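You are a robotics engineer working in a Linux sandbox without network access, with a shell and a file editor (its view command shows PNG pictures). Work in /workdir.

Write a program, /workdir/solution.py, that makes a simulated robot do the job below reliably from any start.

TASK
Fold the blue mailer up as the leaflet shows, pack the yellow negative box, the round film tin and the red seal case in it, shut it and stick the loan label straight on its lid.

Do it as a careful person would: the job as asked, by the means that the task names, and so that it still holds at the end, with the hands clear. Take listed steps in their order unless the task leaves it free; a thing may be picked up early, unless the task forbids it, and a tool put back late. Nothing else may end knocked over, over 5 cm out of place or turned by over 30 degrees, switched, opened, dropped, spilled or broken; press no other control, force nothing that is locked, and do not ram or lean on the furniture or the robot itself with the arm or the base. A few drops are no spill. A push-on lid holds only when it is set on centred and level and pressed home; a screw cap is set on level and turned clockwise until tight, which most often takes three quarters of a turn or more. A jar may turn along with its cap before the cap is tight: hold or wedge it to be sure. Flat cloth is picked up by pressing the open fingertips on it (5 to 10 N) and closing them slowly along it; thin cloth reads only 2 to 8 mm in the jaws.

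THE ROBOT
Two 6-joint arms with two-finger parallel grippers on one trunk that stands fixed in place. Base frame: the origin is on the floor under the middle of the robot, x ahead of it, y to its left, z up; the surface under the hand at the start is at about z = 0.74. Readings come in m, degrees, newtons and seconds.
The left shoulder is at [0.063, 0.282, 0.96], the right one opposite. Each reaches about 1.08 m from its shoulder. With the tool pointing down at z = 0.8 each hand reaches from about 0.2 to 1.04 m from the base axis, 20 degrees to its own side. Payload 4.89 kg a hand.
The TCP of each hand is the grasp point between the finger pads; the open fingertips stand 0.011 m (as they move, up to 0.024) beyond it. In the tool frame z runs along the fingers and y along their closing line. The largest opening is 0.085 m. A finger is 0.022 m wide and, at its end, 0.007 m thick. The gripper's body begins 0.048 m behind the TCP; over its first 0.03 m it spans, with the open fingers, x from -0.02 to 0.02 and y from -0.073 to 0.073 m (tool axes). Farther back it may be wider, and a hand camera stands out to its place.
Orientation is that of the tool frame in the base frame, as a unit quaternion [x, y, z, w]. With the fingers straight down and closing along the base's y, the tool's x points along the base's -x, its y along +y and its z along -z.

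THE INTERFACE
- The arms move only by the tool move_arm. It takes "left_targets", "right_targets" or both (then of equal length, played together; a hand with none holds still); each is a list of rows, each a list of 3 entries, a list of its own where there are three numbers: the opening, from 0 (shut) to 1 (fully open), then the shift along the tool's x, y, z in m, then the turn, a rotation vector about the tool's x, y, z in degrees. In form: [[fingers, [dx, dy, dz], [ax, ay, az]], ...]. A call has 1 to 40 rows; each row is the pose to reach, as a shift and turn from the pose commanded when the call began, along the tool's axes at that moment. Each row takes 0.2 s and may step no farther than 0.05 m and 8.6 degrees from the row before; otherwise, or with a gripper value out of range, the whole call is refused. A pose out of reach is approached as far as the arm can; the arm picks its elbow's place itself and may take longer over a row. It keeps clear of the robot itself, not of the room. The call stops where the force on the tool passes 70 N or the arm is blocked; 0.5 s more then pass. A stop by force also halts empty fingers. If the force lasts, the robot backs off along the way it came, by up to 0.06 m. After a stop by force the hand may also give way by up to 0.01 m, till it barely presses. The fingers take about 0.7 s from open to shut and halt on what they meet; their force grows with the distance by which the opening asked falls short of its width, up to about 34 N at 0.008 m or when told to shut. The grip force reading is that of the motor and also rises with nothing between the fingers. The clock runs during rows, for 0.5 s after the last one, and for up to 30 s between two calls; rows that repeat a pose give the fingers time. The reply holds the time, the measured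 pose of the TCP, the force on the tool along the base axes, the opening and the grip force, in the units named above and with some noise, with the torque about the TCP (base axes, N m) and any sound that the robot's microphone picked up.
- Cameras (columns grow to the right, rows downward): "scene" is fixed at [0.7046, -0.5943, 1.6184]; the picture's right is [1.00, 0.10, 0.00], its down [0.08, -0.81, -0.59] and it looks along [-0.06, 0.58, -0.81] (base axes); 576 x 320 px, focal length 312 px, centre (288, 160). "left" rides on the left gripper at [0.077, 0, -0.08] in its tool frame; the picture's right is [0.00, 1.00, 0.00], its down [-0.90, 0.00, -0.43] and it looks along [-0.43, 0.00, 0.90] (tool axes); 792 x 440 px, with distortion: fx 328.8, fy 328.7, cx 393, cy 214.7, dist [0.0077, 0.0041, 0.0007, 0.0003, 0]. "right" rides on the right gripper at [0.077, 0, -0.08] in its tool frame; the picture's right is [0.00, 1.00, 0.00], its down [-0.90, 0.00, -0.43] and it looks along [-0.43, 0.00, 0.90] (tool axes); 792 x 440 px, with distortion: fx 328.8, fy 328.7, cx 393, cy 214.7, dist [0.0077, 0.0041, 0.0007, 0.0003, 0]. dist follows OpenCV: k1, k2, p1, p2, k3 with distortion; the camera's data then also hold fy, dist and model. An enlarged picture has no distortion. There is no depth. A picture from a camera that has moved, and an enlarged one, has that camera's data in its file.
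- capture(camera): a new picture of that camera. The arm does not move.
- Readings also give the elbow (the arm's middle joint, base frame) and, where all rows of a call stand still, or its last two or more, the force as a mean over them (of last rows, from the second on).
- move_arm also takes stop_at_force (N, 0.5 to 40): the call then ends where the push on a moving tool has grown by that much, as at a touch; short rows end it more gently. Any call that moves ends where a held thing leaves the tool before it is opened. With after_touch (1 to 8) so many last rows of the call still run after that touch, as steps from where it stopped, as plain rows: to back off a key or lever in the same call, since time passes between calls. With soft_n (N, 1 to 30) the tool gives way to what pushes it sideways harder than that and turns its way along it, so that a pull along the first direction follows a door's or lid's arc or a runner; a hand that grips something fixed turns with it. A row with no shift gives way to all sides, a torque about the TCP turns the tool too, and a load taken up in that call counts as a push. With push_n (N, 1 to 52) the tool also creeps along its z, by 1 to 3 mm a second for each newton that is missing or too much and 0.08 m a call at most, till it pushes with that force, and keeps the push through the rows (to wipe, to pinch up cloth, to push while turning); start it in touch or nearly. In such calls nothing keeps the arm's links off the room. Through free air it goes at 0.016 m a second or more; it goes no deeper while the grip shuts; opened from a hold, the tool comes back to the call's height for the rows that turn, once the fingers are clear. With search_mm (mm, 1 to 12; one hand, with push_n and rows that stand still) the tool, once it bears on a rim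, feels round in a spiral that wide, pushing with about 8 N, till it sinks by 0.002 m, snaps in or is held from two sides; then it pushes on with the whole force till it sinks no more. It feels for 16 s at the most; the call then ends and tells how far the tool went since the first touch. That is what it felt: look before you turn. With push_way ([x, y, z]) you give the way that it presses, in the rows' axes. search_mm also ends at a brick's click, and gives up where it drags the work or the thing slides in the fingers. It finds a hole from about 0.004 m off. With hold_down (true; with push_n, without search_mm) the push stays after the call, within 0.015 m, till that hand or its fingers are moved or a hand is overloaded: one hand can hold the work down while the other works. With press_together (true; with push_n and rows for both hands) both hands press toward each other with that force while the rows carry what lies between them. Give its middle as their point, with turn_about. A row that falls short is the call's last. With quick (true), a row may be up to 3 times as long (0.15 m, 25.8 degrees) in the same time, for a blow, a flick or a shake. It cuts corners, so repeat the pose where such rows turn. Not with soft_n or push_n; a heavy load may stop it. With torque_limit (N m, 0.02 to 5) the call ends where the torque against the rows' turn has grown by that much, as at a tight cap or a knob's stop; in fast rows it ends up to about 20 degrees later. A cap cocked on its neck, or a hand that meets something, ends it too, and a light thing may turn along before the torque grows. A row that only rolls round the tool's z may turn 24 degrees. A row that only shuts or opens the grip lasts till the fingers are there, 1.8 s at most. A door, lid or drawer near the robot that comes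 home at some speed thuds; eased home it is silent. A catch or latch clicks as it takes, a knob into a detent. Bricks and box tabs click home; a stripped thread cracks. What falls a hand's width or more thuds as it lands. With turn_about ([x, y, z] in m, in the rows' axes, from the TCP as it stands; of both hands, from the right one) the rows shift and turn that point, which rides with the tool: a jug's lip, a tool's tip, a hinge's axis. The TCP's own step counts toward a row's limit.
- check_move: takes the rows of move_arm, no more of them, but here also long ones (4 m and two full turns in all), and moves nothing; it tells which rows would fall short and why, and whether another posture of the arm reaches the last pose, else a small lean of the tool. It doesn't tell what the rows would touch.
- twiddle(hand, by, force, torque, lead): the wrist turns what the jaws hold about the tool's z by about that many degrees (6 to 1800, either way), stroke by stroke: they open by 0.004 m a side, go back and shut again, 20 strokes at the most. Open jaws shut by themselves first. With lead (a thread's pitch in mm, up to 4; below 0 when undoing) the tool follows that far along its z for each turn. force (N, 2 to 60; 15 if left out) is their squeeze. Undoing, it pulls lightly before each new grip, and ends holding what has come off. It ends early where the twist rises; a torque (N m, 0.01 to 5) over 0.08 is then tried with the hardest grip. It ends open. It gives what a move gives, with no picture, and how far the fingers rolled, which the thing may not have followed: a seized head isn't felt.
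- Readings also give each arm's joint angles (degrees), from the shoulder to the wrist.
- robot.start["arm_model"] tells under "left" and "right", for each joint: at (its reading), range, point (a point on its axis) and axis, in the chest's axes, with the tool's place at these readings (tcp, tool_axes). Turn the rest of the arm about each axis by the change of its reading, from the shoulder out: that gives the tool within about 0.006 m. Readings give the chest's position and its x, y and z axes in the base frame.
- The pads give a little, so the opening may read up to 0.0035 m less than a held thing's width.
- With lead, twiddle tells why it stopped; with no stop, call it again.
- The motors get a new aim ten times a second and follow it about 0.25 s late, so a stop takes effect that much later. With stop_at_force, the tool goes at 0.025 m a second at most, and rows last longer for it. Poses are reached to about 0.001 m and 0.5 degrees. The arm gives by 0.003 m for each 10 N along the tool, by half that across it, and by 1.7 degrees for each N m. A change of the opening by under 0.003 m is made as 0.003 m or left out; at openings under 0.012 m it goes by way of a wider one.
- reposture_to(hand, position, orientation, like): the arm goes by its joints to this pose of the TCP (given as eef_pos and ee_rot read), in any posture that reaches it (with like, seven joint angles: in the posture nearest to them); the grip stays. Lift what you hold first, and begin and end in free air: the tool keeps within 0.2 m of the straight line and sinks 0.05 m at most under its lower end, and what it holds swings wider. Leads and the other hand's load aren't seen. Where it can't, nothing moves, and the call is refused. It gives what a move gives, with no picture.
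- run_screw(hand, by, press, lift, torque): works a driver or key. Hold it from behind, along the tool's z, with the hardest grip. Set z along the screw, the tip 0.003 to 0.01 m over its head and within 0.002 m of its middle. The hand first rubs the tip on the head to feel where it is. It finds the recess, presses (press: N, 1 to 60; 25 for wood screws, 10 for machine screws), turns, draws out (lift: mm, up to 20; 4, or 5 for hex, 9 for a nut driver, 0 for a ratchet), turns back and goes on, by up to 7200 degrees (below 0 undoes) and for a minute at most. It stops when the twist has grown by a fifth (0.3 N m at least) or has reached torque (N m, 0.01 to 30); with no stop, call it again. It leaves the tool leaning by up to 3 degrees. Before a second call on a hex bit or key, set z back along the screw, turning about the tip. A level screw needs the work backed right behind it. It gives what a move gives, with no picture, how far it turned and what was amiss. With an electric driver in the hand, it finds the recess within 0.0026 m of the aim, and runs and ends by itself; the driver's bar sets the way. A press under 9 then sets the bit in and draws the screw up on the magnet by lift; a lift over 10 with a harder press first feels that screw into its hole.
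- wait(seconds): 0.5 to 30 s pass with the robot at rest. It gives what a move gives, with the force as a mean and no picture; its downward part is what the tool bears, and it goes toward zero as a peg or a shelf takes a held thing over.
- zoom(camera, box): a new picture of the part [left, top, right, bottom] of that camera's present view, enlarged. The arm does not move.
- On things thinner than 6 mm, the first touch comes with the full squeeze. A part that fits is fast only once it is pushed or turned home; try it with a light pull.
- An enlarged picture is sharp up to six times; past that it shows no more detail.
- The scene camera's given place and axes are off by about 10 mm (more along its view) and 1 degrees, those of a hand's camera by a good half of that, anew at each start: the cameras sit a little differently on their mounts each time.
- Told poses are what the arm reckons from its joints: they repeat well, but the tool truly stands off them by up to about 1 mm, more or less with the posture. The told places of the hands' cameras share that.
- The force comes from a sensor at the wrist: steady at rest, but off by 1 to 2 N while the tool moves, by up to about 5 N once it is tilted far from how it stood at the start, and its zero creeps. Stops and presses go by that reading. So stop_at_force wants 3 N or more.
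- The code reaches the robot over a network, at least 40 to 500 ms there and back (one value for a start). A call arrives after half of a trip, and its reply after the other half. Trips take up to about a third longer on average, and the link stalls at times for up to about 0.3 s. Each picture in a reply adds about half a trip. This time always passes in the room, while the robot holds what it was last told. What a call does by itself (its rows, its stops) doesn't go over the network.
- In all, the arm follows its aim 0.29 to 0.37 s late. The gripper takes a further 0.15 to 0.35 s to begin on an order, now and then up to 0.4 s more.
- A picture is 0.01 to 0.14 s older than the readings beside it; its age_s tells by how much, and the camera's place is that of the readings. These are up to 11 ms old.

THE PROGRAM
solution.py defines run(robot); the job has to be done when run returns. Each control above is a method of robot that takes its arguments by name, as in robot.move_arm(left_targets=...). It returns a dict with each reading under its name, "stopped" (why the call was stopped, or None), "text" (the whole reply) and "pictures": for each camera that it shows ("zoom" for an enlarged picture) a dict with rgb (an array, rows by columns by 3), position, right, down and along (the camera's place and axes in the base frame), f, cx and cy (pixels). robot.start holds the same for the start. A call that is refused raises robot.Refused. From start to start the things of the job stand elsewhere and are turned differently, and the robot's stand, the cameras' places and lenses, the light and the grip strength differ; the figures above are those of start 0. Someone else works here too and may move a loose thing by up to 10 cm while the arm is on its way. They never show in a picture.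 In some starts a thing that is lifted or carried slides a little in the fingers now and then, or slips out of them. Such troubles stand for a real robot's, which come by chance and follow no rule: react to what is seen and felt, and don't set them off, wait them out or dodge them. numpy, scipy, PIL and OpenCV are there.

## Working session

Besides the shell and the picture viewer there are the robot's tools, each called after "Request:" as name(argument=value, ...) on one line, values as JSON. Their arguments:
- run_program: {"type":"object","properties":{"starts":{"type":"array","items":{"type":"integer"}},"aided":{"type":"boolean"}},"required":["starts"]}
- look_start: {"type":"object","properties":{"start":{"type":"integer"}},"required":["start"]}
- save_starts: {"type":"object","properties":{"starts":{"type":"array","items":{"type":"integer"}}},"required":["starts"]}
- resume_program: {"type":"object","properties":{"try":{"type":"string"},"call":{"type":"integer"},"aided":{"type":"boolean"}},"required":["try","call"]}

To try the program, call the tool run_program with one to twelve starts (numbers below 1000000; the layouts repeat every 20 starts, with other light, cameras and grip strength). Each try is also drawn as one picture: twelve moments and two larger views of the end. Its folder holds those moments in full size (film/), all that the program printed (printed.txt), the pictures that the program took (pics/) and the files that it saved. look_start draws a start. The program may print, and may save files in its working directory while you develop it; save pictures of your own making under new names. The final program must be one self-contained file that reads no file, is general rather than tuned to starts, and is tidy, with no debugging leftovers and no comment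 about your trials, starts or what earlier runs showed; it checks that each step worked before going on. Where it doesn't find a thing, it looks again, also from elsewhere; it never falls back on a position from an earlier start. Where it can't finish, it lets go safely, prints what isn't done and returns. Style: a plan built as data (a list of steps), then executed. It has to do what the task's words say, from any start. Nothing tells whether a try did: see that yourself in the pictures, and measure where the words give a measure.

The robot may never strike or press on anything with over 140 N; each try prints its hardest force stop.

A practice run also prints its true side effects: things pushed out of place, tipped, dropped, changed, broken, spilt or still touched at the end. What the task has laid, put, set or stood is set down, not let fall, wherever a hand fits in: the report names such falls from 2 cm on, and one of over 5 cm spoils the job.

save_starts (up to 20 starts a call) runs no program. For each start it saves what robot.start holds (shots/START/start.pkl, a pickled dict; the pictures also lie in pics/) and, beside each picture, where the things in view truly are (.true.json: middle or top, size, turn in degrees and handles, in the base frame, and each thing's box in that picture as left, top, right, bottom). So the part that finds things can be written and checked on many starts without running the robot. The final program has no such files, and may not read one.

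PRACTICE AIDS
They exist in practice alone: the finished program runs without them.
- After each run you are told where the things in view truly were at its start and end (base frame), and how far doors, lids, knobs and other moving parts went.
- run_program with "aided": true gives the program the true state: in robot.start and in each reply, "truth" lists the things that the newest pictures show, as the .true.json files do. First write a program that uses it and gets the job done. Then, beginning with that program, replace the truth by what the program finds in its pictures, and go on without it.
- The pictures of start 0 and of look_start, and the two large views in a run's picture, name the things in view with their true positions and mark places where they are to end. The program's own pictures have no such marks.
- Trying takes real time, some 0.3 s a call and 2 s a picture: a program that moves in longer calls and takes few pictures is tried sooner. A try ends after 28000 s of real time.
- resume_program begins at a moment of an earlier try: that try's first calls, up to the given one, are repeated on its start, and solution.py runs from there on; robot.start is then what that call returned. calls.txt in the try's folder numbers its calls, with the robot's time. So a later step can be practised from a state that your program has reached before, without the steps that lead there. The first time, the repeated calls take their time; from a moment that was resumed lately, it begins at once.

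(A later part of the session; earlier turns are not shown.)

```bash
cd /workdir; cat src/3_sight.py
```

```text
# ------------------------------------------------------------------------------------------------------------- sight

class View:
    """A hand camera's picture, freed of distortion. `clear` leaves out the fingers, unless what they hold is wanted."""

    def __init__(self, hand, picture, opening, mount, holding=False):
        self.hand = hand
        self.focal = vec(picture['f'], picture.get('fy', picture['f']))
        self.centre = vec(picture['cx'], picture['cy']) - .5
        lens = np.array([[self.focal[0], 0, self.centre[0]], [0, self.focal[1], self.centre[1]], [0, 0, 1]])
        rows, columns = picture['rgb'].shape[:2]
        u, v = cv2.initUndistortRectifyMap(lens, vec(*picture.get('dist', [0] * 5)), None, lens, (columns, rows), cv2.CV_32F)
        self.rgb = cv2.remap(np.float32(picture['rgb']), u, v, cv2.INTER_LINEAR, borderMode=cv2.BORDER_REPLICATE)
        self.told = 1000 * vec(*picture['position']), np.array([picture[k] for k in ('right', 'down', 'along')], float)
        self.remount(mount)
        x, y = np.meshgrid(abs(np.arange(columns) - self.centre[0]), np.arange(rows) - self.centre[1])
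        x, y = x / self.focal[0], y / self.focal[1] - .12
        self.clear = (y < 0) | (x > .47 + 1.4 * y) | ((x < .25 * opening - .03) & (y < .48)) | holding
        self.clear &= (u > 3) & (u < columns - 4) & (v > 3) & (v < rows - 4)

    def remount(self, mount):
        """Corrects the told place of the camera by a shift and a turn along its own axes."""
        position, axes = self.told
        self.position = position + mount[:3] @ axes
        self.axes = Rotation.from_rotvec(np.radians(mount[3:])).as_matrix() @ axes

    def project(self, points):
        local = (points - self.position) @ self.axes.T
        return self.centre + self.focal * local[..., :2] / np.maximum(local[..., 2:], 20)

    def rays(self, pixels):
        return np.c_[(pixels - self.centre) / self.focal, np.ones(len(pixels))] @ self.axes


def sample(image, pixels):
    pixels = np.float32(pixels)
    return cv2.remap(np.float32(image), pixels[..., 0], pixels[..., 1], cv2.INTER_LINEAR)


def first_met(view, pixels, solids):
    """For each pixel: whether it should show the colour of the solids, and the depth of what it shows."""
    rays = view.rays(pixels)
    depth, coloured = np.full(len(rays), np.inf), np.zeros(len(rays), bool)
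    for prism, R, t in solids:
        slope = rays @ R @ prism.normals.T
        crossing = (prism.offsets - prism.normals @ ((view.position - t) @ R)) / np.where(slope == 0, 1e-9, slope)
        entry = np.where(slope < 0, crossing, -np.inf)
        near = entry.max(1)
        met = (near > 0) & (near < np.where(slope < 0, np.inf, crossing).min(1)) & (near < depth)
        depth[met], coloured[met] = near[met], prism.coloured[entry[met].argmax(1)]
    return coloured, depth


Edges = namedtuple('Edges', 'solid marks normals found expected')


def find_edges(view, colour, solids, reach):
    """Finds, within `reach` pixels, the visible borders of the solids' colour, which is where `colour` is above 0."""
    solid = np.concatenate([[k] * len(prism.marks) for k, (prism, _, _) in enumerate(solids)])
    marks = np.vstack([prism.marks for prism, _, _ in solids])
    points = np.vstack([prism.marks @ R.T + t for prism, R, t in solids])
    pixels = view.project(points)
    along = view.project(points + np.vstack([prism.tangents @ R.T for prism, R, _ in solids])) - pixels
    along /= np.linalg.norm(along, axis=1, keepdims=True) + 1e-9
    normals = along[:, ::-1] * [1, -1]
    shown, depth = first_met(view, np.vstack([pixels + k * normals for k in (-1.2, -.1, .1, 1.2)]), solids)
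    shown, depth = shown.reshape(4, -1), depth.reshape(4, -1)[1:3].min(0)
    border = (shown[0] == shown[1]) & (shown[1] != shown[2]) & (shown[2] == shown[3])
    border &= abs(depth - (points - view.position) @ view.axes[2]) < 2
    border &= sample(view.clear, pixels[None])[0] > .99
    normals[shown[2]] *= -1
    solid, marks, pixels, along, normals = (part[border] for part in (solid, marks, pixels, along, normals))
    if not border.any():
        return Edges(solid, marks, normals, pixels, 0)
    steps = np.arange(-reach - 2, reach + 2.1, .5)
    line = pixels[:, None] + steps[:, None] * normals[:, None]
    profile = sum(sample(colour, line + k * along[:, None]) for k in (-1.3, 0, 1.3)) / 3
    drop = profile[:, 2:-6] - profile[:, 6:-2]
    inside, outside = profile[:, :-8], np.minimum(profile[:, 6:-2], profile[:, 8:])
    worth = drop * (inside > 3) * (outside < .4 * inside) * (1 - .5 * (steps[4:-4] / reach) ** 2)
    rows, best = np.arange(len(pixels)), worth.argmax(1).clip(1, drop.shape[1] - 2)
    before, peak, after = (drop[rows, best + k] for k in (-1, 0, 1))
    offset = steps[4:-4][best] + .5 * ((before - after) / np.minimum(2 * (before - 2 * peak + after), -1e-6)).clip(-1, 1)
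    good = worth[rows, best] > 6
    return Edges(solid[good], marks[good], normals[good], (pixels + offset[:, None] * normals)[good], len(pixels))


def fit_edges(views, colours, model, values, spreads, reaches=(8, 4, 2.5, 2.5)):
    """Adjusts `values` so that the solids `model(values)` meet the colour's borders in the views.

    Gives the values and the share of the expected border that was met.
    """
    first = values = vec(*values)
    for reach in reaches:
        edges = [find_edges(view, colour, model(values), reach) for view, colour in zip(views, colours)]

        def misses(trial):
            _, R, t = zip(*model(trial))
            R, t = np.array(R), np.array(t)
            return np.concatenate([
                ((view.project(np.einsum('nij,nj->ni', R[e.solid], e.marks) + t[e.solid]) - e.found) * e.normals).sum(1)
                for view, e in zip(views, edges)])

        def cost(trial):
            miss = misses(trial) / (reach / 4)
            return np.r_[np.sign(miss) * np.sqrt(np.log1p(miss ** 2)) * reach / 4, (trial - first) / spreads]
        values = least_squares(cost, values, max_nfev=12, ftol=1e-3).x
    return values, (abs(misses(values)) < 1.2).sum() / max(1, sum(e.expected for e in edges))


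def drawn(view, solids):
    """The picture, 1 for their colour and 0 for the rest, that the solids should give."""
    image = np.zeros(view.clear.shape, np.float32)
    placed = [(prism, prism.corners @ R.T + t, (view.position - t) @ R) for prism, R, t in solids]
    for prism, corners, eye in sorted(placed, key=lambda entry: entry[1][:, 2].mean()):
        pixels, n = np.int32(view.project(corners) * 8), prism.sides
        for k in np.flatnonzero(prism.normals @ eye > prism.offsets)[::-1]:
            face = pixels[[k, (k + 1) % n, (k + 1) % n + n, k + n]] if k < n else pixels[(k - n) * n:][:n]
            cv2.fillConvexPoly(image, face, float(prism.coloured[k]), shift=3)
    return image


def match(views, evidence, shapes, around, radius, yaws, cell):
    """Where on the level of `around` a pattern best fits; gives (x, y, yaw) and a score of 1 at most.

    `evidence(view)` runs from -1 to 1. `shapes` are convex outlines, each with the evidence it asks for, one over the other.
    """
    half = int(max(np.linalg.norm(outline, axis=1).max() for outline, _ in shapes) / cell) + 1
    ticks = np.arange(-(radius // cell) - half, radius // cell + half + 1) * cell
    x, y = np.meshgrid(around[0] + ticks, around[1] + ticks, indexing='ij')
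    level = np.dstack([x, y, 0 * x + around[2]])
    seen = sum(sample(evidence(view) * view.clear, view.project(level)) for view in views)
    count = sum(sample(view.clear, view.project(level)) for view in views)
    seen, count = seen / np.maximum(count, 1), np.minimum(count, 1)
    best = None, 0
    for yaw in yaws:
        pattern = np.zeros((2 * half + 1,) * 2, np.float32)
        for outline, weight in shapes:
            corners = (np.array(outline) @ turn_z(yaw)[:2, :2].T)[:, ::-1] / cell + half
            cv2.fillConvexPoly(pattern, np.int32(corners * 8), weight, shift=3)
        pattern /= abs(pattern).sum()
        scores = cv2.matchTemplate(seen, pattern, cv2.TM_CCORR)
        scores /= np.maximum(cv2.matchTemplate(count, abs(pattern), cv2.TM_CCORR), .6) ** .7
        row, column = np.unravel_index(scores.argmax(), scores.shape)
        if scores[row, column] > best[1]:
            best = vec(x[row + half, 0], y[0, column + half], yaw), scores[row, column]
    return best


# ------------------------------------------------------------------------------------------------- seeing the mailer

def blue(view):
    return view.rgb[..., 2] - 1.25 * view.rgb[..., 0]


def blue_evidence(view):
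    """1 where the picture shows the mailer's blue, -1 where it shows anything else, its cut edges included."""
    smooth = cv2.GaussianBlur(view.rgb, (0, 0), .6)
    hue = (smooth[..., 2] - smooth[..., 0]) / (smooth.sum(-1) + 10)
    level = np.maximum(cv2.dilate(hue, np.ones((7, 7))), .34)
    return np.clip((hue / level - .525) / .175, -1, 1)


class Mailer:
    """Where the mailer stands and how far its creases are bent."""

    PLACE = ('x', 'y', 'yaw')

    def __init__(self, place, bends):
        self.place, self.bends = vec(*place), dict(bends)

    def __getitem__(self, key):
        return self.bends[key] if key in self.bends else self.place[self.PLACE.index(key)]

    def changed(self, changes):
        return Mailer([changes.get(key, self[key]) for key in self.PLACE],
                      {name: changes.get(name, bend) for name, bend in self.bends.items()})

    def frame(self, mirror=False):
        return Frame(*self.place, mirror=mirror)

    def rolled(self, side):
        return self[side + 'outer'] > 82 and self[side + 'top'] + self[side + 'inner'] > 160

    def showing(self):
        """The panels that aren't shut away under others."""
        return [name for name in PANELS if not ('ear' in name and self.rolled(name[0]))
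                and not ('wing' in name and self['lid'] > 80)]

    def solids(self):
        frame = self.frame()
        places = folded(self.bends, frame.R, frame.origin)
        return [(PRISMS[name], *places[name]) for name in self.showing()]


def find_blank(views):
    shapes = [(panel.outline, 1.) for panel in PANELS.values()]
    place, score = match(views, blue_evidence, shapes, (620, 0, TABLE), 400, range(-180, 180, 3), 5)
    return Mailer(place, {name: 0. for name in PANELS if name != 'floor'}) if score > .5 else None


def calibrate(views, mailer):
    """Fits both cameras' mounts together with the flat mailer's place; gives the mailer, the mounts and the fit."""
    def mounts(values):
        return {'left': values[3:9], 'right': values[9:15]}

    def model(values):
        for view in views:
            view.remount(mounts(values)[view.hand])
        return Mailer(values[:3], mailer.bends).solids()
    spreads = vec(50, 50, 20, *[4, 4, 8, .6, .6, .6] * 2)
    values, fit = fit_edges(views, [blue(view) for view in views], model, np.r_[mailer.place, np.zeros(12)], spreads,
                            (20, 12, 8, 4, 2.5, 2.5))
    return Mailer(values[:3], mailer.bends), mounts(values), fit


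def track(views, before, expected):
    """The mailer as the views show it, after a step that should have brought about `expected`; and the fit."""
    colours = [blue(view) for view in views]
    weights = [blue_evidence(view) * view.clear for view in views]

    def cover(mailer):
        solids = mailer.solids()
        return sum(float(np.vdot(drawn(view, solids), weight)) for view, weight in zip(views, weights))

    def scan(mailer, ways, amounts):
        """The best of the changes along `ways`; of equal ones, the smallest."""
        options = [(mailer.changed({key: mailer[key] + way * amount for key, way in ways.items()}), amount)
                   for amount in amounts]
        return max(options, key=lambda option: cover(option[0]) - .5 * abs(option[1]))[0]

    def polish(mailer, reaches):
        keys = [*Mailer.PLACE, *mailer.showing()[1:]]
        spreads = vec(*(10 if key in Mailer.PLACE or key in expected else 3 for key in keys))
        values, fit = fit_edges(views, colours, lambda trial: mailer.changed(dict(zip(keys, trial))).solids(),
                                [mailer[key] for key in keys], spreads, reaches)
        return mailer.changed(dict(zip(keys, values))), fit

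    def settle(mailer, strides):
        for stride in strides:
            for key in Mailer.PLACE:
                mailer = scan(mailer, {key: .5 if key == 'yaw' else 1}, stride * np.arange(-3, 4))
        for coarse in (True, False):
            for name in [name for name in PANELS if name in expected]:
                amounts = np.r_[0, np.arange(-60, 125, 6) - mailer[name]] if coarse else np.arange(-6, 7, 2)
                mailer = scan(mailer, {name: 1}, amounts)
                for child in expected:
                    if child in PANELS and PANELS[child].parent == name and PANELS[child].outward == PANELS[name].outward:
                        mailer = scan(mailer, {name: 1, child: -1}, np.arange(-4, 5) * (6 if coarse else 2))
        return polish(mailer, (6, 3, 2.5))

    guess = max(before.changed(expected), before, key=cover)
    mailer, fit = settle(guess, (4, 2))
    if fit < GOOD_FIT:
        mailer, fit = max((mailer, fit), *(settle(start, (30, 20, 12, 8, 4, 2)) for start in (before.changed(expected), before)),
                          key=lambda result: cover(result[0]))
    return mailer, fit


GOOD_FIT = .6

# ----------------------------------------------------------------------------------------------- seeing other things


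def channels(view):
    return np.moveaxis(view.rgb, -1, 0)


def yellow(view):
    r, g, b = channels(view)
    return np.minimum(r, g) - 2.1 * b - 8


def red(view):
    r, g, b = channels(view)
    return r - 1.9 * np.maximum(g, b) - 5


def green(view):
    r, g, b = channels(view)
    return g - 1.12 * np.maximum(r, b)


def silver(view):
    return np.minimum(view.rgb.min(-1) - .76 * view.rgb.max(-1), .3 * (view.rgb.max(-1) - 70))


def bright(view):
    white = view.rgb[..., 2]
    return white - .7 * np.maximum(cv2.dilate(cv2.blur(white, (3, 3)), np.ones((25, 25))), 70)


def paper(view):
    r, g, b = channels(view)
    return np.minimum(np.minimum(b - .76 * r, r - .76 * b), .5 * bright(view))


def circle(diameter):
    return [(diameter / 2 * cos(angle), diameter / 2 * sin(angle)) for angle in range(0, 360, 15)]


def plate(length, width, ring):
    """The pattern of a rectangle of one colour on a ground of another."""
    return [(rectangle(length + 2 * ring, width + 2 * ring), -1.), (rectangle(length, width), 1.)]


# A thing is found by the pattern of its colour, and then placed exactly by the outline of its bright part.
Look = namedtuple('Look', 'colour shapes bright_part yaws')
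HALF_TURN = range(-90, 90, 5)
YELLOW_BOX = Look(yellow, plate(105, 48, 4) + [(rectangle(80, 30), -.5)], rectangle(80, 29.5), HALF_TURN)
RED_CASE = Look(red, plate(70, 46, 4) + [(rectangle(54, 28), -.5)], rectangle(54, 28.5), HALF_TURN)
TIN = Look(silver, [(circle(74), -1.), (circle(56), 1.)], circle(56), [0])
TIN_STICKER = Look(paper, plate(36.5, 18.5, 8), rectangle(36.5, 18.5), HALF_TURN)
FELT = Look(green, plate(138, 238, 15) + [(rectangle(110, 215), .15)], None, HALF_TURN)
LABEL = Look(paper, plate(92, 114, 16), rectangle(92, 114), HALF_TURN)
FEEDER_TOP = TABLE + 75


def locate(views, look, around, radius):
    """A thing whose top is level with `around`, as a frame on the middle of that top; None if it isn't there."""
    def evidence(view):
        return np.tanh(look.colour(view) / (.02 * view.rgb.sum(-1) + 2))
    place, score = match(views, evidence, look.shapes, around, radius, look.yaws, 2)
    if score < .45:
        return None
    if look.bright_part:
        prism = Prism(look.bright_part, .1)
        place, _ = fit_edges(views, [bright(view) for view in views],
                             lambda trial: [(prism, turn_z(trial[2]), vec(*trial[:2], around[2]))], place, vec(5, 5, 5))
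    return Frame(*place, around[2])


def locate_label(views, around, radius):
    """The label on its feeder; its X runs from its free edge toward the feeder's dark top."""
    label = locate(views, LABEL, around, radius)
    if label:
        patch = np.dstack(np.meshgrid(np.arange(54, 86, 4), np.arange(-40, 41, 8), [0]))

        def warmth(yaw):
            pixels = views[0].project(Frame(*label.origin[:2], yaw, around[2])(patch))
            return np.median(sample(views[0].rgb[..., 0] - views[0].rgb[..., 2], pixels))
        label = Frame(*label.origin[:2], wrap(min(label.yaw, label.yaw + 180, key=warmth)), around[2])
    return label
```

```bash
cd /workdir; cat src/4_job.py
```

```text
# ------------------------------------------------------------------------------------------- what is known of the job

PARKED = looking((-20, 0, 60), 440, 270, 38)
LOOKOUTS = ((640, 330), (760, 300), (500, 330), (640, 480), (640, 80))


class Job:
    """The arms, the cameras and all that they have found."""

    def __init__(self, robot):
        self.robot, self.rig = robot, Rig(robot)
        self.mounts = {hand: np.zeros(6) for hand in HANDS}
        self.mailer = self.tray = self.feeder = self.depth = None
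        self.views, self.finished = [], set()

    def view(self, hand, holding=False):
        picture = self.robot.capture(camera=hand)['pictures'][hand]
        return View(hand, picture, self.rig.width(hand) / FULL_OPENING, self.mounts[hand], holding)

    def park(self):
        """Both hands go up beside the mailer, from where their cameras see all of it."""
        x, y, yaw = self.mailer.place
        self.rig.glide({hand: Frame(x, y, np.clip(yaw, -15, 15), mirror=hand == 'left')(PARKED) for hand in HANDS})

    def look(self, expected):
        """Finds the mailer anew, after a step that should have left its place and creases as in `expected`."""
        for _ in range(2):
            self.park()
            self.views = [self.view(hand) for hand in HANDS]
            before = self.mailer
            self.mailer, fit = track(self.views, before, expected)
            if fit >= GOOD_FIT and np.linalg.norm(self.mailer.place - before.place) < 150:
                return
        raise Hitch('the mailer is not to be made out')

    def confirm(self, hand):
        """Makes sure, on the way to the mailer, that it still stands where it was seen."""
        view = self.view(hand)
        expected = cv2.dilate(drawn(view, self.mailer.solids()), np.ones((41, 41))) > 0
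        seen = (blue_evidence(view) > .5) & view.clear
        if (seen & ~expected).sum() > .04 * seen.sum() + 1500:
            raise Hitch('the mailer has been moved')

    def search(self, hand, finder, height, last=None):
        """Looks for a thing where it was last seen and then all over that hand's side, and then from straight above."""
        sign = 1 if hand == 'left' else -1
        spots = [(x, sign * y) for x, y in LOOKOUTS]
        for x, y in ([last.origin[:2]] if last else []) + spots:
            found = Frame(x, y, 0, height)
            for distance, radius in ((430, 260), (330, 60)):
                self.rig.glide({hand: looking(found.origin, distance, 180 - 50 * sign, 8)})
                found = finder([self.view(hand)], found.origin, radius)
                if not found:
                    break
            else:
                return found
        raise Hitch('a thing is not to be found')

    def obstacles(self):
        """What stands beside the mailer, as (frame, middle, half size, height)."""
        return [(self.tray, (0, 0), (76, 126), 24), (self.feeder, (24, 0), (70, 60), 76)]

    def retreat(self):
        """Lets go of the mailer and lifts the hands clear."""
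        for hand in HANDS:
            if self.rig.width(hand) > 1.5 and self.rig.grip(hand) > 5:
                self.rig.play({hand: self.rig.aim[hand]._replace(g=min(1., self.rig.width(hand) / FULL_OPENING + .2))}, settle=4)
        for hand in HANDS:
            pose = self.rig.measured(hand)
            if pose.p[2] < TABLE + 250:
                back = shifted(pose, -25 * pose.R[:, 2])
                self.rig.play({hand: [back, shifted(back, (TABLE + 275 - back.p[2]) * UP)]}, step=15)


def survey(job, attempt):
    """Finds the flat mailer, the tray and the label, and checks the cameras' mounts against the mailer's outline."""
    job.mounts = {hand: np.zeros(6) for hand in HANDS}
    x = (640, 520, 760)[attempt % 3]
    job.rig.glide({'left': looking((x, 210, TABLE), 500, 180, 5), 'right': looking((x, -210, TABLE), 500, 180, 5)})
    views = [job.view(hand) for hand in HANDS]
    job.mailer = find_blank(views)
    if not job.mailer:
        raise Hitch('the mailer is not to be found')
    job.park()
    mailer, mounts, fit = calibrate(views + [job.view(hand) for hand in HANDS], job.mailer)
    if fit < .7:
        job.mailer = None
        raise Hitch('the pictures of the mailer disagree')
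    job.mailer, job.mounts = mailer, mounts
    job.tray = job.search('left', lambda views, *where: locate(views, FELT, *where), TABLE + 5)
    job.feeder = job.search('right', locate_label, FEEDER_TOP)
    ends = mailer.frame()(low_points(mailer))[:, 0]
    job.depth = min(ends.min(), job.tray(np.c_[rectangle(150, 250), np.zeros(4)])[:, 0].min()), ends.max()
    job.finished.add('survey')


# ------------------------------------------------------------------------------------------------------- making room

# What a step needs: the points that the hands sweep, the farthest point they work at, and the least and greatest x.
Room = namedtuple('Room', 'swept farthest xs')
ARM_BASES = np.array([(60, 420), (60, -420)])
REACH = 890
ON_FLOOR = against((-8, 55, BOARD), lean(90, 20, 90))
HOLDERS = [(x, y, 60) for x in (-32, 16) for y in (-195, 195)]  # the cameras of hands that bear on the floor


def low_points(mailer):
    """The mailer's outline, once as low as the tray and once as low as the feeder."""
    places = folded(mailer.bends)
    points = np.vstack([np.vstack([PRISMS[name].corners, PRISMS[name].marks]) @ R.T + t for name, (R, t) in places.items()])
    points = points[np.argsort(-np.hypot(points[:, 0], points[:, 1]))]
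    layers = [points[points[:, 2] < height] for height in (32, 84)]
    return np.unique(np.vstack([layer[np.unique(np.degrees(np.arctan2(layer[:, 1], layer[:, 0])) // 3, return_index=True)[1]]
                                for layer in layers]), axis=0)


def set_out(places, points):
    """The x and y in the room of points of the mailer's frame, for each of many places of the mailer."""
    places, points = np.float32(places), np.float32(points)
    turn = np.radians(places[:, 2:])
    return (places[:, :1] + np.cos(turn) * points[:, 0] - np.sin(turn) * points[:, 1],
            places[:, 1:2] + np.sin(turn) * points[:, 0] + np.cos(turn) * points[:, 1])


def clearance(job, places, points):
    least = np.full(len(places), 100.)
    for frame, middle, half, height in job.obstacles():
        seen = np.c_[frame.local(np.c_[places[:, :2], 0 * least])[:, :2] - middle, places[:, 2] - frame.yaw]
        along, across = (abs(part) - size for part, size in zip(set_out(seen, points[points[:, 2] < height + 8]), half))
        least = np.minimum(least, np.maximum(np.maximum(along, across), .707 * (along + across)).min(1, initial=100))
    return least


def lacks(job, places, room):
    """By how much the mailer at these places misses each thing that a step needs; below 0 it has that much to spare."""
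    points = np.vstack([low_points(job.mailer), HOLDERS, np.reshape(room.swept, (-1, 3))])
    x, y = set_out(places, [*rectangle(123, 217), room.farthest])
    reach = np.hypot(x[:, 4:] - ARM_BASES[:, 0], y[:, 4:] - ARM_BASES[:, 1]).min(1)
    return np.array([3 - clearance(job, places, points), job.depth[0] - 10 - x[:, :4].min(1), x[:, 4] - job.depth[1] - 50,
                     reach - REACH, room.xs[0] - places[:, 0], places[:, 0] - room.xs[1], 4 * (abs(places[:, 2]) - 15)])


def best_place(job, rooms):
    """A place that the mailer can be dragged straight to, which suits the first of `rooms` and if possible the later ones."""
    now = job.mailer.place
    grid = np.meshgrid(np.arange(*rooms[0].xs, 8.) + 5, np.arange(-220, 240, 5.), np.arange(-12, 13, 4.))
    places = np.stack(grid, -1).reshape(-1, 3)
    lack = lacks(job, places, rooms[0])
    cost = (20 * (lack + 4).clip(0) + 3 * (lack + 14).clip(0)).sum(0)
    cost += abs(places[:, 2]) + .05 * abs(places[:, 0] - 580) + .03 * np.linalg.norm(places - now, axis=1)
    order = np.argsort(cost)[:2000]
    places, cost = places[order], cost[order]
    for room in rooms[1:]:
        cost += np.minimum((lacks(job, places, room) + 6).clip(0).sum(0), 25)
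    points = np.vstack([low_points(job.mailer), HOLDERS])
    free = min(clearance(job, now[None], points)[0], 5)
    for share in np.linspace(.1, 1, 10):
        cost += 30 * (free - clearance(job, now + share * (places - now), points)).clip(0)
    return places[cost.argmin()]


def drag(job, goal):
    """Slides the mailer over the table under two fingers; they go a little farther, since they creep on the card."""
    rig, start = job.rig, job.mailer.place
    goal = start + 1.1 * (goal - start)
    pose = shifted(ON_FLOOR, (RIM - BOARD) * UP * (job.mailer['lid'] > 80))
    heights = dict.fromkeys(HANDS, 0.)

    def both(places, *offsets):
        return {hand: [Frame(*place, mirror=hand == 'right')(shifted(pose, vec(*offset) + heights[hand] * UP))
                       for place in places for offset in offsets] for hand in HANDS}
    rig.glide(both([start], (-25, 25, 90)))
    job.confirm('left')
    rig.glide(both([start], (-5, 5, 20), (0, 0, 6)), step=20)
    for hand in HANDS:
        heights[hand] = rig.feel(hand, -14 * UP).p[2] - TABLE - pose.p[2]
    rig.go(both([start], (0, 0, -4)), settle=1)
    rig.go(both(np.linspace(start, goal, 9)[1:], (0, 0, -4)), step=10, settle=1)
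    rig.glide(both([goal], (0, 0, 12), (-25, 25, 90)), step=20)


def make_room(job, rooms):
    for _ in range(4):
        if lacks(job, job.mailer.place[None], rooms[0]).max() <= 0:
            return
        goal = best_place(job, rooms)
        if np.linalg.norm(goal - job.mailer.place) < 5:
            return
        drag(job, goal)
        job.look(dict(zip(Mailer.PLACE, goal)))
```

```bash
cd /workdir; cat src/5_steps.py src/6_plan.py
```

```text
# ------------------------------------------------------------------------------------------------ folding the walls

BESIDE = tip_at((-40, -210, 160), DOWN)
GENTLE = 35
SQUARE = {'front': 86, 'back': 86}


def catch_edge(work, pose, out, level=None):
    """Brings a finger, just off the table, against a panel's free edge. `pose` is where that should be and `out` points
    away from the edge. The height is felt on the table, or at the pose `level`. Gives the pose at the touch."""
    near = shifted(pose, 8 * out)
    probe = level or near
    work.glide([shifted(probe, 40 * UP), shifted(probe, 6 * UP)], step=25)
    height = work.feel(-12 * UP).p[2] - probe.p[2] + .5
    if level:
        work.go([shifted(level, 20 * UP), shifted(near, 20 * UP), shifted(near, 6 * UP)], step=25)
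    work.go(shifted(near, height * UP), step=3, settle=1)
    return work.feel(-18 * out, step=1)


def pry(work, name, pose, out, edge, preload, level=None):
    """Lifts a flat panel's edge by friction till it stays up, and gets the fingertip below it; gives the pose there."""
    if work.bend(name) > 20:
        work.glide([shifted(pose, 8 * out + 90 * UP), shifted(pose, 8 * out + 5 * UP)], step=25)
        return pose
    pose = catch_edge(work, pose, out, level)
    if work.bend(name) < 8:
        work.go([shifted(pose, edge(angle, preload)) for angle in (0, 0, 2, 4, *range(6, 40, 3))], step=3, settle=1)
        work.glide([shifted(pose, edge(39) + 14 * out), shifted(pose, 8 * out + 25 * UP), shifted(pose, 8 * out + .5 * UP)], step=15)
        pose = shifted(work.feel(-22 * out, step=1.5), 2 * out)
    return pose


def nearer_side(job):
    return 'L' if job.mailer.frame()(vec(300, 0, 0))[1] > 20 else 'R'


def raise_lid(work):
    """Stands the flap up, pinches it and swings the lid and the back wall up by it."""
    y, out, R = -40, vec(1, 0, 0), lean(0, 4, 270)
    bends = {name: work.bend(name) for name in ('back', 'lid', 'flap')}

    def edge(angle, preload=0):
        return spot('flap', (300 - preload, y, 0), {'flap': angle})[0] - vec(300, y, 0)

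    def pinching(back, g=0., lid=0):
        R = lean(180, max(0, back - 60) * .55, 270)
        return tip_at(spot('lid', (244, y, BOARD / 2), {'back': back, 'lid': lid})[0] - 26 * R[:, 2], R, g)
    if sum(bends.values()) < 40:
        pose = pry(work, 'flap', pad_at((300, y, 0), R, 1., out), out, edge, 7)
        work.go([shifted(pose, edge(angle) - vec(3 * (angle < 70), 0, 10 + .4 * max(0, angle - 45)))
                 for angle in (12, 18, 24, 30, 37, 45, 55, 65, 75, 82, 90)], step=6)
        work.go([shifted(pinching(0, g), (BOARD / 2 - FULL_OPENING / 2 * g) * out) for g in (.8, .6, .4, .2)], step=5)
        start = 0
    else:
        start, around = bends['back'], pinching(bends['back'], 1., bends['lid'])
        work.glide([shifted(around, 80 * UP), around], step=20)
    work.go(pinching(start), step=5, settle=4)
    if work.rig.width(work.hand) < 1.5:
        raise Hitch('the flap is not between the fingers')
    work.go([pinching(back) for back in (10, 20, 35, 50, 65, 80, 95, 105, 115) if back > start], step=12, settle=1, carrying=True)
    work.go([pinching(back) for back in (100, 85, 70, 55)], step=20)
    work.go(pinching(55, .7), settle=3)
    work.glide([shifted(pinching(55, .7), 50 * UP), tip_at((215, y, 230), lean(0, 0, 225))])


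def fold_back(job, attempt):
    """Card springs back, so the wall is pressed far past upright."""
    work = Work(job, nearer_side(job))
    work.hold(against((-40, 0, BOARD), lean(170, 32, 90)))
    if work.bend('back') < 35:
        raise_lid(work)
    else:
        work.glide([tip_at((130, -240, 270), DOWN), tip_at((240, -200, 250), DOWN)])
    work.glide([tip_at((240, -50, 230), DOWN), tip_at((235, -50, 150), DOWN)])
    work.go([pushing('back', 61.5 + r, -55, lean(0, by), {'back': angle}) for angle, r, by in (
        (55, 185, 5), (75, 175, 15), (90, 160, 25), (97, 120, 30), (102, 80, 30), (105, 52, 30), (115, 50, 30), (130, 48, 30),
        (140, 48, 25), (150, 50, 25), (160, 52, 25), (168, 52, 25))], step=10, settle=1, limit=GENTLE)
    work.dwell(7 + 4 * attempt)
    work.go([pushing('back', 110, -40, lean(0, 30), {'back': angle}) for angle in (140, 120, 100)]
            + [tip_at((130, -100, 80), lean(0, 15))], step=12)
    work.glide([tip_at((150, -230, 130), DOWN), tip_at((20, -240, 200), DOWN)])
    work.release()


def fold_front(job, attempt):
    work = Work(job)
    y, out = -32, vec(-1, 0, 0)

    def edge(angle, preload=0):
        return spot('front', (-124.3 + preload, y, 0), {'front': angle})[0] - vec(-124.3, y, 0)

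    def pressing(angle, y=-75, by=25):
        return pushing('front', -113, y, lean(215, by, 200), {'front': angle})
    work.hold(against((27, -10, BOARD), lean(108, 30, 165)))
    work.go([BESIDE, tip_at((-100, -110, 110), DOWN)])
    pose = pry(work, 'front', against((-124.3, y, 0), DOWN, out), out, edge, 11, against((-52, -80, BOARD), DOWN))
    work.go([shifted(pose, edge(angle) - 4 * out - 10 * UP) for angle in (12, 18, 24, 30, 37, 45, 55, 65)], step=6)
    work.go([pressing(80, -45, 10), pressing(100, -60, 20)] + [pressing(angle) for angle in (120, 135, 148, 158, 167)],
            step=8, settle=1, limit=GENTLE)
    work.dwell(5 + 4 * attempt)
    work.go([pressing(angle) for angle in (150, 130, 110, 90, 70)], step=12)
    work.glide([tip_at((-110, -120, 100), DOWN), BESIDE])
    work.release()


def fold_ears(side, job, attempt):
    work = Work(job, side)

    def front_ear(angle):
        return pushing('Rfront ear', -80, -150, DOWN, {**SQUARE, 'Rfront ear': angle})
    work.hold(ON_FLOOR)
    work.go(BESIDE)
    if work.bend('front ear') < EAR_IN:
        work.glide([shifted(front_ear(-50), 70 * UP), front_ear(-50)], step=25)
        work.go([front_ear(angle) for angle in (-15, 15, 45, 70, 90, 110, 130, 145, 160, 175)], step=10, settle=1, limit=GENTLE)
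        work.dwell(3 * attempt)
        work.go([front_ear(angle) for angle in (150, 120, 90, 60)] + [shifted(front_ear(60), 70 * UP)], step=15)
    if work.bend('back ear') < EAR_IN:
        under_wing = lean(282, 44)
        sweep = [pushing('Rback ear', 86, -150, lean(*tilt), {**SQUARE, 'Rback ear': angle}) for angle, *tilt in (
            (0, 282, 44), (25, 282, 44), (50, 255, 35, 190), (70, 225, 26, 205), (90, 215, 24, 200), (110, 208, 25, 195),
            (130, 200, 26, 190), (145, 195, 28, 190), (160, 195, 30, 190), (175, 195, 30, 190))]
        work.glide([tip_at(point, under_wing) for point in ((40, -200, 130), (120, -166, 110), (120, -163, 75))], step=25)
        work.go([tip_at((120, -150, 26), under_wing)] + sweep, step=10, settle=1, limit=GENTLE)
        work.dwell(3 * attempt)
        work.go([sweep[7], sweep[5], sweep[3], shifted(sweep[3], vec(-20, -40, 70))], step=15)
    work.glide(BESIDE)
    work.release()


def square_walls(job, attempt):
    """Folding the ears tips the front and back walls outward; the side walls only close over them if they stand."""
    work = Work(job, nearer_side(job))

    def front(angle):
        return pushing('front', -115, -50, DOWN, {'front': angle})

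    def back(angle, r, by):
        return pushing('back', 61.5 + r, -55, lean(0, by), {'back': angle})
    work.hold(ON_FLOOR)
    if work.bend('front') < UPRIGHT + 1:
        work.glide([BESIDE, shifted(front(60), 70 * UP), front(60)], step=30)
        work.go([front(85), front(96 + 2 * attempt)], step=6, settle=1, limit=12)
        work.go([front(60), shifted(front(60), 70 * UP), BESIDE], step=20)
    if work.bend('back') < UPRIGHT + 1 or work.bend('lid') < -6:
        work.glide([tip_at((40, -245, 220), DOWN), tip_at((230, -220, 220), DOWN), tip_at((235, -55, 200), DOWN), back(50, 185, 5)])
        work.go([back(60, 175, 10), back(72, 160, 20), back(82, 140, 25), back(88, 120, 25), back(97 + 2 * attempt, 110, 25)],
                step=8, settle=1, limit=14)
        work.glide([back(70, 110, 25), tip_at((170, -240, 150), DOWN), tip_at((20, -245, 180), DOWN)], step=30)
    work.release()


def roll_side(side, job, attempt):
    """Stands the outer wall up, rolls the inner one over the ears, and presses its tabs into the floor's slots."""
    work = Work(job, side)
    rig, out, rest = work.rig, vec(0, -1, 0), vec(0, -240, 0)

    def edge(outer, inner, preload=0):
        return spot('Rinner', rest - preload * out, {'Router': outer, 'Rtop': inner / 2, 'Rinner': inner / 2})[0] - rest

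    def rolling(outer, inner, g, x, by):
        point, normal = spot('Rinner', (x, -220, 0), {'Router': outer, 'Rtop': .3 * inner, 'Rinner': .7 * inner})
        return one_against(point, lean(180, by), normal, g, -out)

    def astride(g, z):
        return tip_at((15, -111 + FULL_OPENING / 2 * max(g, .14), z), lean(180, 35), g)
    work.hold(ON_FLOOR)
    work.go(BESIDE._replace(g=1.))
    if work.bend('outer') + work.bend('top') + work.bend('inner') < 14:
        pose = catch_edge(work, pad_at(rest, lean(270, 4), 1., out), out)
        work.go([shifted(pose, edge(0, angle, 7 + attempt)) for angle in (0, 0, 2, 4, 6, 9, 12, *range(15, 66, 5))], step=3, settle=1)
        work.glide([shifted(pose, edge(0, 65) + 20 * out), shifted(pose, 80 * UP)], step=20)
    under = tip_at(rest + 10 * out, DOWN)
    work.glide([shifted(under, 3 * out + 90 * UP), shifted(under, 3 * out + 90 * UP), shifted(under, 3 * out + 6 * UP)], step=20)
    work.go([shifted(under, edge(*angles) - 20 * UP) for angles in ((0, 26), (0, 30), (2, 42), (6, 52), (12, 55), (20, 55), (30, 55))]
            + [rolling(*stage) for stage in ((45, 55, 0, 4, 8), (60, 55, 0, 9, 16), (75, 55, .35, 14, 26), (90, 55, .7, 15, 35),
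                                             (90, 80, .7, 15, 35), (90, 100, .7, 15, 35), (90, 120, .7, 15, 35))], step=8, settle=1)
    work.release()
    for g, z in ((.55, 44), (.45, 36), (.35, 30), (.25, 26), (.16, 24), (.115, 20)):
        work.go(astride(g, z), step=5, settle=2)
    rig.clicked = False
    for z in range(13, -10, -3):
        if not rig.clicked:
            work.go(astride(.115, z), step=2, settle=1)
    work.go(astride(.115, 13))
    work.go(astride(.115, 13)._replace(g=.3), settle=3)
    work.glide([shifted(astride(.115, 13), 90 * UP, .3), BESIDE], step=25)
    if rig.clicked:
        job.finished.add(side + 'tabs')


EAR_IN = 72
UPRIGHT = 83.5

# ----------------------------------------------------------------------------------------------------------- packing

# `spot` is where a thing is set down; from there it is slid along to `end`, where the hand has no room.
Item = namedtuple('Item', 'name look packed_look width height spot end')
ITEMS = (Item('yellow negative box', YELLOW_BOX, YELLOW_BOX, 48, 17, (1.5, -30), -66),
         Item('round film tin', TIN, TIN_STICKER, 56, 17, (24, 30), 63),
         Item('red seal case', RED_CASE, RED_CASE, 46, 16, (-8, 2), None))
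GRIP = lean(180, 20)
CARRY = 88


def packed(job, item):
    """Where the thing lies in the mailer, as (x, y, yaw) in the mailer's frame, or None."""
    frame = job.mailer.frame()
    found = locate(job.views, item.packed_look, frame(vec(0, 50 * (item.look is TIN), BOARD + item.height)), 90 - 40 * (item.look is TIN))
    if found:
        x, y, _ = frame.local(found.origin)
        if abs(x) < 45 and abs(y) < 85:
            return vec(x, y, wrap(found.yaw - frame.yaw, 180))
    return None


def pick(job, item):
    """Takes the thing across its width and lifts it; gives the poses at which it was gripped and to which it was lifted."""
    rig = job.rig
    found = job.search('left', lambda views, *where: locate(views, item.look, *where), TABLE + 5 + item.height, job.tray)
    bearing = job.tray.yaw if item.look is TIN else found.yaw
    for _ in range(3):
        place = Frame(*found.origin[:2], wrap(bearing + 50, 180) - 50, TABLE + 5)
        grip = place(against((0, 0, 2.5), GRIP, g=item.width / FULL_OPENING))._replace(g=(item.width + 16) / FULL_OPENING)
        rig.glide({'left': shifted(grip, CARRY * UP)})
        found, before = locate([job.view('left', holding=True)], item.look, found.origin, 130), found
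        if not found:
            raise Hitch(f'the {item.name} is out of sight')
        if np.linalg.norm(found.origin - before.origin) < 6:
            break
        bearing = bearing if item.look is TIN else found.yaw
    rig.go({'left': shifted(grip, 30 * UP)}, step=20)
    rig.go({'left': grip}, step=5, limit=10)
    rig.fingers('left', (item.width - 9) / FULL_OPENING)
    if abs(rig.width('left') - item.width) > 4:
        raise Hitch(f'the {item.name} is not gripped right')
    rig.rise('left', CARRY, step=15, carrying=True)
    return rig.aim['left']


def set_down(rig, item, drop):
    """Lowers what the left hand holds till it rests, about `drop` further down; gives how much higher than that it was."""
    start = rig.aim['left'].p[2]
    rig.go({'left': shifted(rig.aim['left'], -min(15, drop) * UP)}, step=10, carrying=True)
    return rig.feel('left', -(drop - 5) * UP, step=4, force=4.5, carrying=True).p[2] - (start - drop)


def let_go(rig, item):
    rig.go({'left': shifted(rig.aim['left'], .5 * UP, (item.width + 7) / FULL_OPENING)}, settle=3)
    rig.rise('left', CARRY, step=15)


def pack(item, job, attempt):
    rig, frame = job.rig, job.mailer.frame()
    lifted = pick(job, item)
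    over = frame(against((*item.spot, BOARD + 2.5 + CARRY), GRIP, g=item.width / FULL_OPENING))._replace(g=lifted.g)
    aside = shifted(over, frame.R @ vec(-20, 250 - item.spot[1], 0))
    try:
        rig.glide({'left': [aside, over]}, step=25, carrying=True)
        job.mailer, fit = track([job.view('right')], job.mailer, {})
        frame = job.mailer.frame()
        goal = frame(vec(*item.spot, BOARD + item.height + CARRY))
        held = locate([job.view('left', holding=True)], item.packed_look, goal, 30)
        if not held or np.linalg.norm(held.origin - goal) > 14:
            raise Hitch(f'the {item.name} has slipped, or the mailer has been moved')
        rig.glide({'left': shifted(rig.aim['left'], goal - held.origin)}, carrying=True)
        if set_down(rig, item, CARRY) > 8 + 12 * (attempt > 1):
            raise Hitch(f'the {item.name} does not reach the floor')
    except Hitch:
        if abs(rig.width('left') - item.width) < 4:
            rig.go({'left': [over, aside, lifted]}, step=20)
            set_down(rig, item, CARRY)
            let_go(rig, item)
        raise
    let_go(rig, item)
    rig.glide({'left': shifted(aside, 60 * UP)})


def slide(item, job, attempt):
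    """Pushes the thing to its end of the mailer with the shut fingers."""
    work = Work(job, 'L')
    x, y, _ = packed(job, item)
    way = np.sign(item.end)

    def behind(middle, z):
        return against((x, way * (item.width / 2 + 10) - middle, z), GRIP)
    start, end = y - 6 * way, item.end
    work.glide([tip_at((-20, -200, 160), GRIP), behind(start, 100)])
    work.go(behind(start, 30), step=20)
    work.go(behind(start, 7), step=5, limit=8)
    work.go([behind(end, 7), behind(end, 7), behind(end - 5 * way, 7)], step=6)
    work.glide([behind(end - 5 * way, 100), tip_at((-20, -200, 160), GRIP)], step=25)


# ---------------------------------------------------------------------------------------------------------- shutting

ON_RIM = tip_at((10, 114, RIM + 2), lean(90, 18, 90))


def fold_wing(side, job, attempt):
    """The lid's own crease is the weaker one, so the helper holds the lid by its flap and bears down on it."""
    work = Work(job, side)
    bends = {name: work.bend(name) for name in ('back', 'lid', 'flap')}
    R = lean(180, np.clip(sum(bends.values()) - 90, 0, 35), 90) @ turn_y(-20)
    pinch = tip_at(spot('flap', (276, 35, BOARD / 2), bends)[0], R)

    def off(distance):
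        return shifted(pinch, -distance * R[:, 2], .6)

    def wing(angle, toward):
        return pushing('Rwing', 195, -139, lean(toward, 30), {**bends, 'Rwing': angle})
    work.glide(tip_at((0, -235, 200), DOWN), [shifted(off(80), vec(0, 80, 0)), off(70)])
    job.confirm(work.hand)
    work.glide(helper=off(0), step=20)
    work.go(helper=pinch, settle=4)
    if work.rig.width(work.helper) < 1.5:
        raise Hitch('the flap is not between the fingers')
    work.rig.bear(work.helper, 20)
    work.glide([shifted(wing(-25, 300), vec(0, -50, 0)), wing(-25, 300)], step=25)
    work.go([wing(*stage) for stage in ((0, 300), (15, 300), (30, 300), (45, 295), (60, 285), (75, 270), (90, 250), (105, 230),
                                        (120, 215), (135, 205), (150, 195), (165, 190), (178, 190))], step=10, settle=1, limit=20)
    work.dwell(2 * attempt)
    work.glide([wing(150, 195), wing(120, 215), wing(90, 250), wing(65, 270), tip_at((0, -235, 200), DOWN)], step=20)
    work.go(helper=pinch)
    work.go(helper=off(0), settle=3)
    work.glide(helper=[off(70), shifted(off(80), vec(0, 100, 0))], step=25)


def fold_flap(job, attempt):
    """Presses down on the flap's edge till its crease gives, and then on its face."""
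    work = Work(job)
    back, lid, flap = (work.bend(name) for name in ('back', 'lid', 'flap'))

    def edge(angle):
        return against(spot('flap', (300, 30, BOARD / 2), {'back': back, 'lid': lid, 'flap': angle})[0] + 1.5 * UP, DOWN)
    work.hold(ON_RIM, 30, (-30, 60, 80))
    work.glide([shifted(edge(flap), vec(-40, -100, 40)), shifted(edge(flap), 20 * UP), shifted(edge(flap), 5 * UP)], step=25)
    sweep = [edge(angle) for angle in np.linspace(flap, 80, 7)[1:]] + [
        pushing('flap', 244 + reach, 30, lean(200, by), {'back': back, 'lid': lid + more, 'flap': angle})
        for more, angle, reach, by in ((0, 92, 45, 5), (7, 102, 35, 10), (17, 110, 30, 15), (32, 114, 28, 20), (42, 116, 28, 24))]
    work.go(sweep, step=7, settle=1, limit=20)
    work.dwell(2 + 3 * attempt)
    work.go(sweep[-2:3:-1], step=15)
    work.glide([shifted(sweep[4], 50 * UP), shifted(sweep[4], vec(-40, -120, 60))], step=25)
    work.release()


def shut_lid(job, attempt):
    """With one finger on the flap and one on the lid, steers the flap in behind the front wall; then presses the lid home."""
    work = Work(job)
    start = work.bend('lid')

    def steering(lid, flap, reach, opening=37):
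        bends = {'back': 89, 'lid': lid, 'flap': flap}
        point, (fold, normal) = spot('flap', (244 + reach, 0, 0), bends)[0], spot('lid', (244, 0, 0), bends)
        by = max(-10, lid - 91 + math.degrees(math.asin(min(1, (fold - point) @ normal / opening))))
        return pad_at(point, lean(180, by, 270), opening / FULL_OPENING, vec(-1, 0, 0))

    def pressing(lid, by, opening):
        return pad_at(spot('lid', (212, 0, 0), {'back': 89, 'lid': lid})[0], lean(180, by, 270), opening / FULL_OPENING, vec(1, 0, 0))
    work.hold(ON_RIM, 25, (-30, 60, 80))
    if start < 65:
        first = steering(start, work.bend('flap') - 4, 32)
        work.glide([shifted(first, vec(0, -100, 50)), shifted(first, 20 * UP), first], step=25)
        work.go([steering(max(lid, start), *rest) for lid, *rest in (
            (0, 95, 31), (5, 108, 30), (18, 110, 30), (30, 110, 30), (45, 110, 30), (58, 112, 29), (66, 112, 28), (72, 112, 26))],
            step=8, settle=1, limit=20)
        work.go([pressing(73, 22, 45), pressing(75, 10, 55)], step=5, settle=1, limit=20)
    else:
        work.glide(shifted(pressing(start, 0, 60), 40 * UP))
    work.go([pressing(80, 0, 60), pressing(86, -5, 60), pressing(95 + attempt, -5, 60)], step=5, settle=2, limit=20)
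    work.rig.rise(work.hand, 80)
    work.release()


# --------------------------------------------------------------------------------------------------------- labelling

LABEL_SPOT = vec(2, -18, RIM)
CORNER = vec(-28, -52, 0)
BOND = -15.3  # from here on the label sticks to its backing


def holding_label(offset, by, g=0.):
    return tip_at(CORNER + vec(*offset), lean(180, by, 270), g)


def peel(job):
    """Takes the label by a corner and rolls it up off its backing, which takes far less force than pulling."""
    rig = job.rig
    label = job.feeder = job.search('right', locate_label, FEEDER_TOP, job.feeder)
    rig.glide({'right': label(holding_label((-60, 0, 80), 45, .35))})
    again = locate([job.view('right', holding=True)], LABEL, label.origin, 40)
    if not again or np.linalg.norm(again.origin - label.origin) > 8:
        raise Hitch('the label has been moved')
    rig.glide({'right': label(holding_label((-42, 0, 3), 55, .35))}, step=25)
    rig.go({'right': label(holding_label((0, 0, 3), 55, .35))}, step=5, limit=8)
    rig.go({'right': label(holding_label((0, 0, 3), 55))}, settle=4)
    rig.go({'right': [label(holding_label((BOND - CORNER[0] - r * cos(angle), 0, r * sin(angle)), 90 - angle))
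                      for angle, r in ((40, 12.5), (60, 12.5), (80, 12.5), (80, 24))]}, step=3, limit=10)
    rig.go({'right': label(holding_label((10, 0, 45), 40))}, step=5, limit=10)
    rig.glide({'right': label(holding_label((3, 0, 85), 70))}, step=10)


def label_on_lid(job, views):
    """How far the label lies off its place on the lid, as (x, y, yaw) in the mailer's frame, or None."""
    frame = job.mailer.frame()
    found = locate(views, LABEL, frame(LABEL_SPOT), 60)
    return found and vec(*(frame.local(found.origin) - LABEL_SPOT)[:2], wrap(found.yaw - frame.yaw, 180))


def lay_label(job, attempt):
    """The label slides on the lid till it is pressed, so it is lined up by sight and only then tacked down."""
    rig = job.rig
    peel(job)
    frame = job.mailer.frame()
    rig.glide({'right': frame(holding_label(LABEL_SPOT + 85 * UP, 70)), 'left': frame(looking(LABEL_SPOT, 300, 90, 25))}, step=20)
    job.mailer, _ = track([job.view('left')], job.mailer, {})
    frame = job.mailer.frame()
    carrier = Frame(*frame(LABEL_SPOT)[:2], frame.yaw, TABLE + RIM)
    rig.glide({'right': [carrier(holding_label(z * UP, by)) for z, by in ((45, 70), (25, 70), (16, 63), (10, 55))]}, step=6)
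    for _ in range(4):
        error = label_on_lid(job, [job.view('left')])
        if error is None:
            raise Hitch('the label is not over the lid')
        if np.linalg.norm(error[:2]) < 3.5 and abs(error[2]) < 1:
            break
        middle = frame(LABEL_SPOT + vec(*error[:2], 0))
        origin = frame(LABEL_SPOT) + turn_z(-error[2]) @ (carrier.origin - middle)
        rig.go({'right': carrier(holding_label(22 * UP, 65))}, step=6)
        carrier = Frame(*origin[:2], carrier.yaw - error[2], TABLE + RIM)
        rig.glide({'right': [carrier(holding_label(z * UP, by)) for z, by in ((22, 65), (10, 55))]}, step=6)
    for x, y in ((13, 35), (23, -5)):
        tack = frame(against(LABEL_SPOT + vec(x, y, 0), lean(90, 25, 90)))
        rig.glide({'left': [shifted(tack, 35 * UP), shifted(tack, 8 * UP)]}, step=25)
        rig.feel('left', -18 * UP, force=8)
        if y > 0:
            rig.rise('left', 25)
    rig.bear('left', 10)
    rig.go({'right': carrier(holding_label(11 * UP, 55, .14))}, settle=3)
    rig.go({'right': [carrier(holding_label(offset, 55, .14)) for offset in ((-8, 0, 12), (-26, 0, 14), (-50, 0, 20))]}, step=5)
    rig.rise('left', 80)
    rig.glide({'right': carrier(holding_label((-50, -110, 130), 30))})


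def press_label(job, attempt):
    """Dabs the label down from its middle outward; strokes would drag the mailer along."""
    work = Work(job)
    error = label_on_lid(job, job.views)
    label = Frame(*(LABEL_SPOT[:2] + error[:2]), error[2], RIM)
    spots = sorted(((x, y) for x in np.linspace(-35, 35, 5) for y in np.linspace(-52, 52, 9)), key=lambda at: math.hypot(*at))
    middle = label(tip_at((0, 0, 0), DOWN))
    work.glide([shifted(middle, 70 * UP), shifted(middle, 8 * UP)], step=25)
    level = work.feel(-16 * UP).p[2] - middle.p[2]
    work.go([label(tip_at((*at, level + z), DOWN)) for at in spots for z in (12, 12, -4, -4, -4, 12)], step=40)
    work.rig.rise(work.hand, 80, step=25)
    job.finished.add('pressed')


# -------------------------------------------------------------------------------------------------------------- plan

def sided(side, points):
    return [(x, y if side == 'R' else -y, z) for x, y, z in points]


def ear_room(side):
    return Room(sided(side, [(x, -268, 45) for x in range(10, 180, 40)]), (230, 0), (500, 650))


def roll_room(side):
    return Room(sided(side, [(x, y, z) for x in (-16, 16) for y, z in ((-266, 0), (-312, 75))]), (150, 0), (500, 660))


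WALL_ROOM = Room([], (310, 0), (500, 650))
PACK_ROOM = Room([(x, 195, 0) for x in (-20, 30, 80, 130)], (150, 0), (500, 660))
LID_ROOM = Room([], (150, 0), (500, 660))
LABEL_ROOM = Room([], (70, 0), (570, 680))


def bent(**least):
    return lambda job: all(job.mailer[name] >= angle for name, angle in least.items())


def slid(item, job):
    place = packed(job, item)
    return place is not None and (place[1] - item.end) * np.sign(item.end) > -4


def label_straight(job):
    error = label_on_lid(job, job.views)
    return error is not None and abs(error[2]) < 5 and abs(error[0]) < 13 and abs(error[1]) < 22


# A step is tried till it is done; `expected` is how it should leave the creases.
Step = namedtuple('Step', 'name do done room expected')
PLAN = [
    Step('find the mailer, the tray and the label', survey, lambda job: 'survey' in job.finished, None, {}),
    Step('fold the back wall up', fold_back, bent(back=68), WALL_ROOM,
         {'back': 79, 'lid': -13, 'flap': 25, 'Lback ear': -25, 'Rback ear': -25}),
    Step('fold the front wall up', fold_front, bent(front=72), LID_ROOM, {'front': 85, 'Lfront ear': -30, 'Rfront ear': -30}),
    *(Step(f'fold the {name} ears in', partial(fold_ears, side), bent(**{side + 'front ear': EAR_IN, side + 'back ear': EAR_IN}),
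           ear_room(side), {'front': 80, 'back': 75, side + 'front ear': 88, side + 'back ear': 86})
      for name, side in (('right', 'R'), ('left', 'L'))),
    Step('stand the front and back walls upright', square_walls, bent(front=UPRIGHT, back=UPRIGHT, lid=-8), LID_ROOM,
         {'front': 86, 'back': 85, 'lid': 2}),
    *(Step(f'roll the {name} wall in', partial(roll_side, side), lambda job, side=side: side + 'tabs' in job.finished and job.mailer.rolled(side),
           roll_room(side), {'front': 88, 'back': 88, side + 'outer': 90, side + 'top': 88, side + 'inner': 92})
      for name, side in (('left', 'L'), ('right', 'R'))),
    *(step for item in ITEMS for step in (
        Step(f'pack the {item.name}', partial(pack, item), lambda job, item=item: packed(job, item) is not None, PACK_ROOM, {}),
        Step(f'slide the {item.name} to its end', partial(slide, item), partial(slid, item), None, {}))[:2 if item.end else 1]),
    *(Step(f'fold the {name} wing in', partial(fold_wing, side), bent(**{side + 'wing': 82}), None, {side + 'wing': 90, 'lid': 0})
      for name, side in (('right', 'R'), ('left', 'L'))),
    Step('fold the flap in', fold_flap, bent(flap=52), None, {'lid': 2, 'flap': 64}),
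    Step('shut the lid', shut_lid, bent(lid=86), None, {'lid': 91, 'flap': 89}),
    Step('lay the label on the lid', lay_label, lambda job: label_on_lid(job, job.views) is not None, LABEL_ROOM, {}),
    Step('press the label on', press_label, lambda job: 'pressed' in job.finished and label_straight(job), None, {}),
]
TRIES = 4


def carry_out(job, step, later):
    """Tries a step till a look shows that it is done; gives whether it is."""
    for attempt in range(TRIES):
        if step.done(job):
            return True
        try:
            if step.room:
                make_room(job, [step.room] + [other.room for other in later if other.room][:3])
            step.do(job, attempt)
        except (Hitch, job.robot.Refused) as hitch:
            print(f'Hitch in "{step.name}": {hitch}')
            job.retreat()
        if job.mailer:
            job.look(step.expected)
    return step.done(job)


def run(robot):
    job = Job(robot)
    for k, step in enumerate(PLAN):
        try:
            done = carry_out(job, step, PLAN[k + 1:])
        except (Hitch, robot.Refused) as hitch:
            print(f'Gave up: {hitch}')
            job.retreat()
            done = False
        if not done:
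            print('Not done: ' + '; '.join(step.name for step in PLAN[k:]))
            return
    print('All done.')
```

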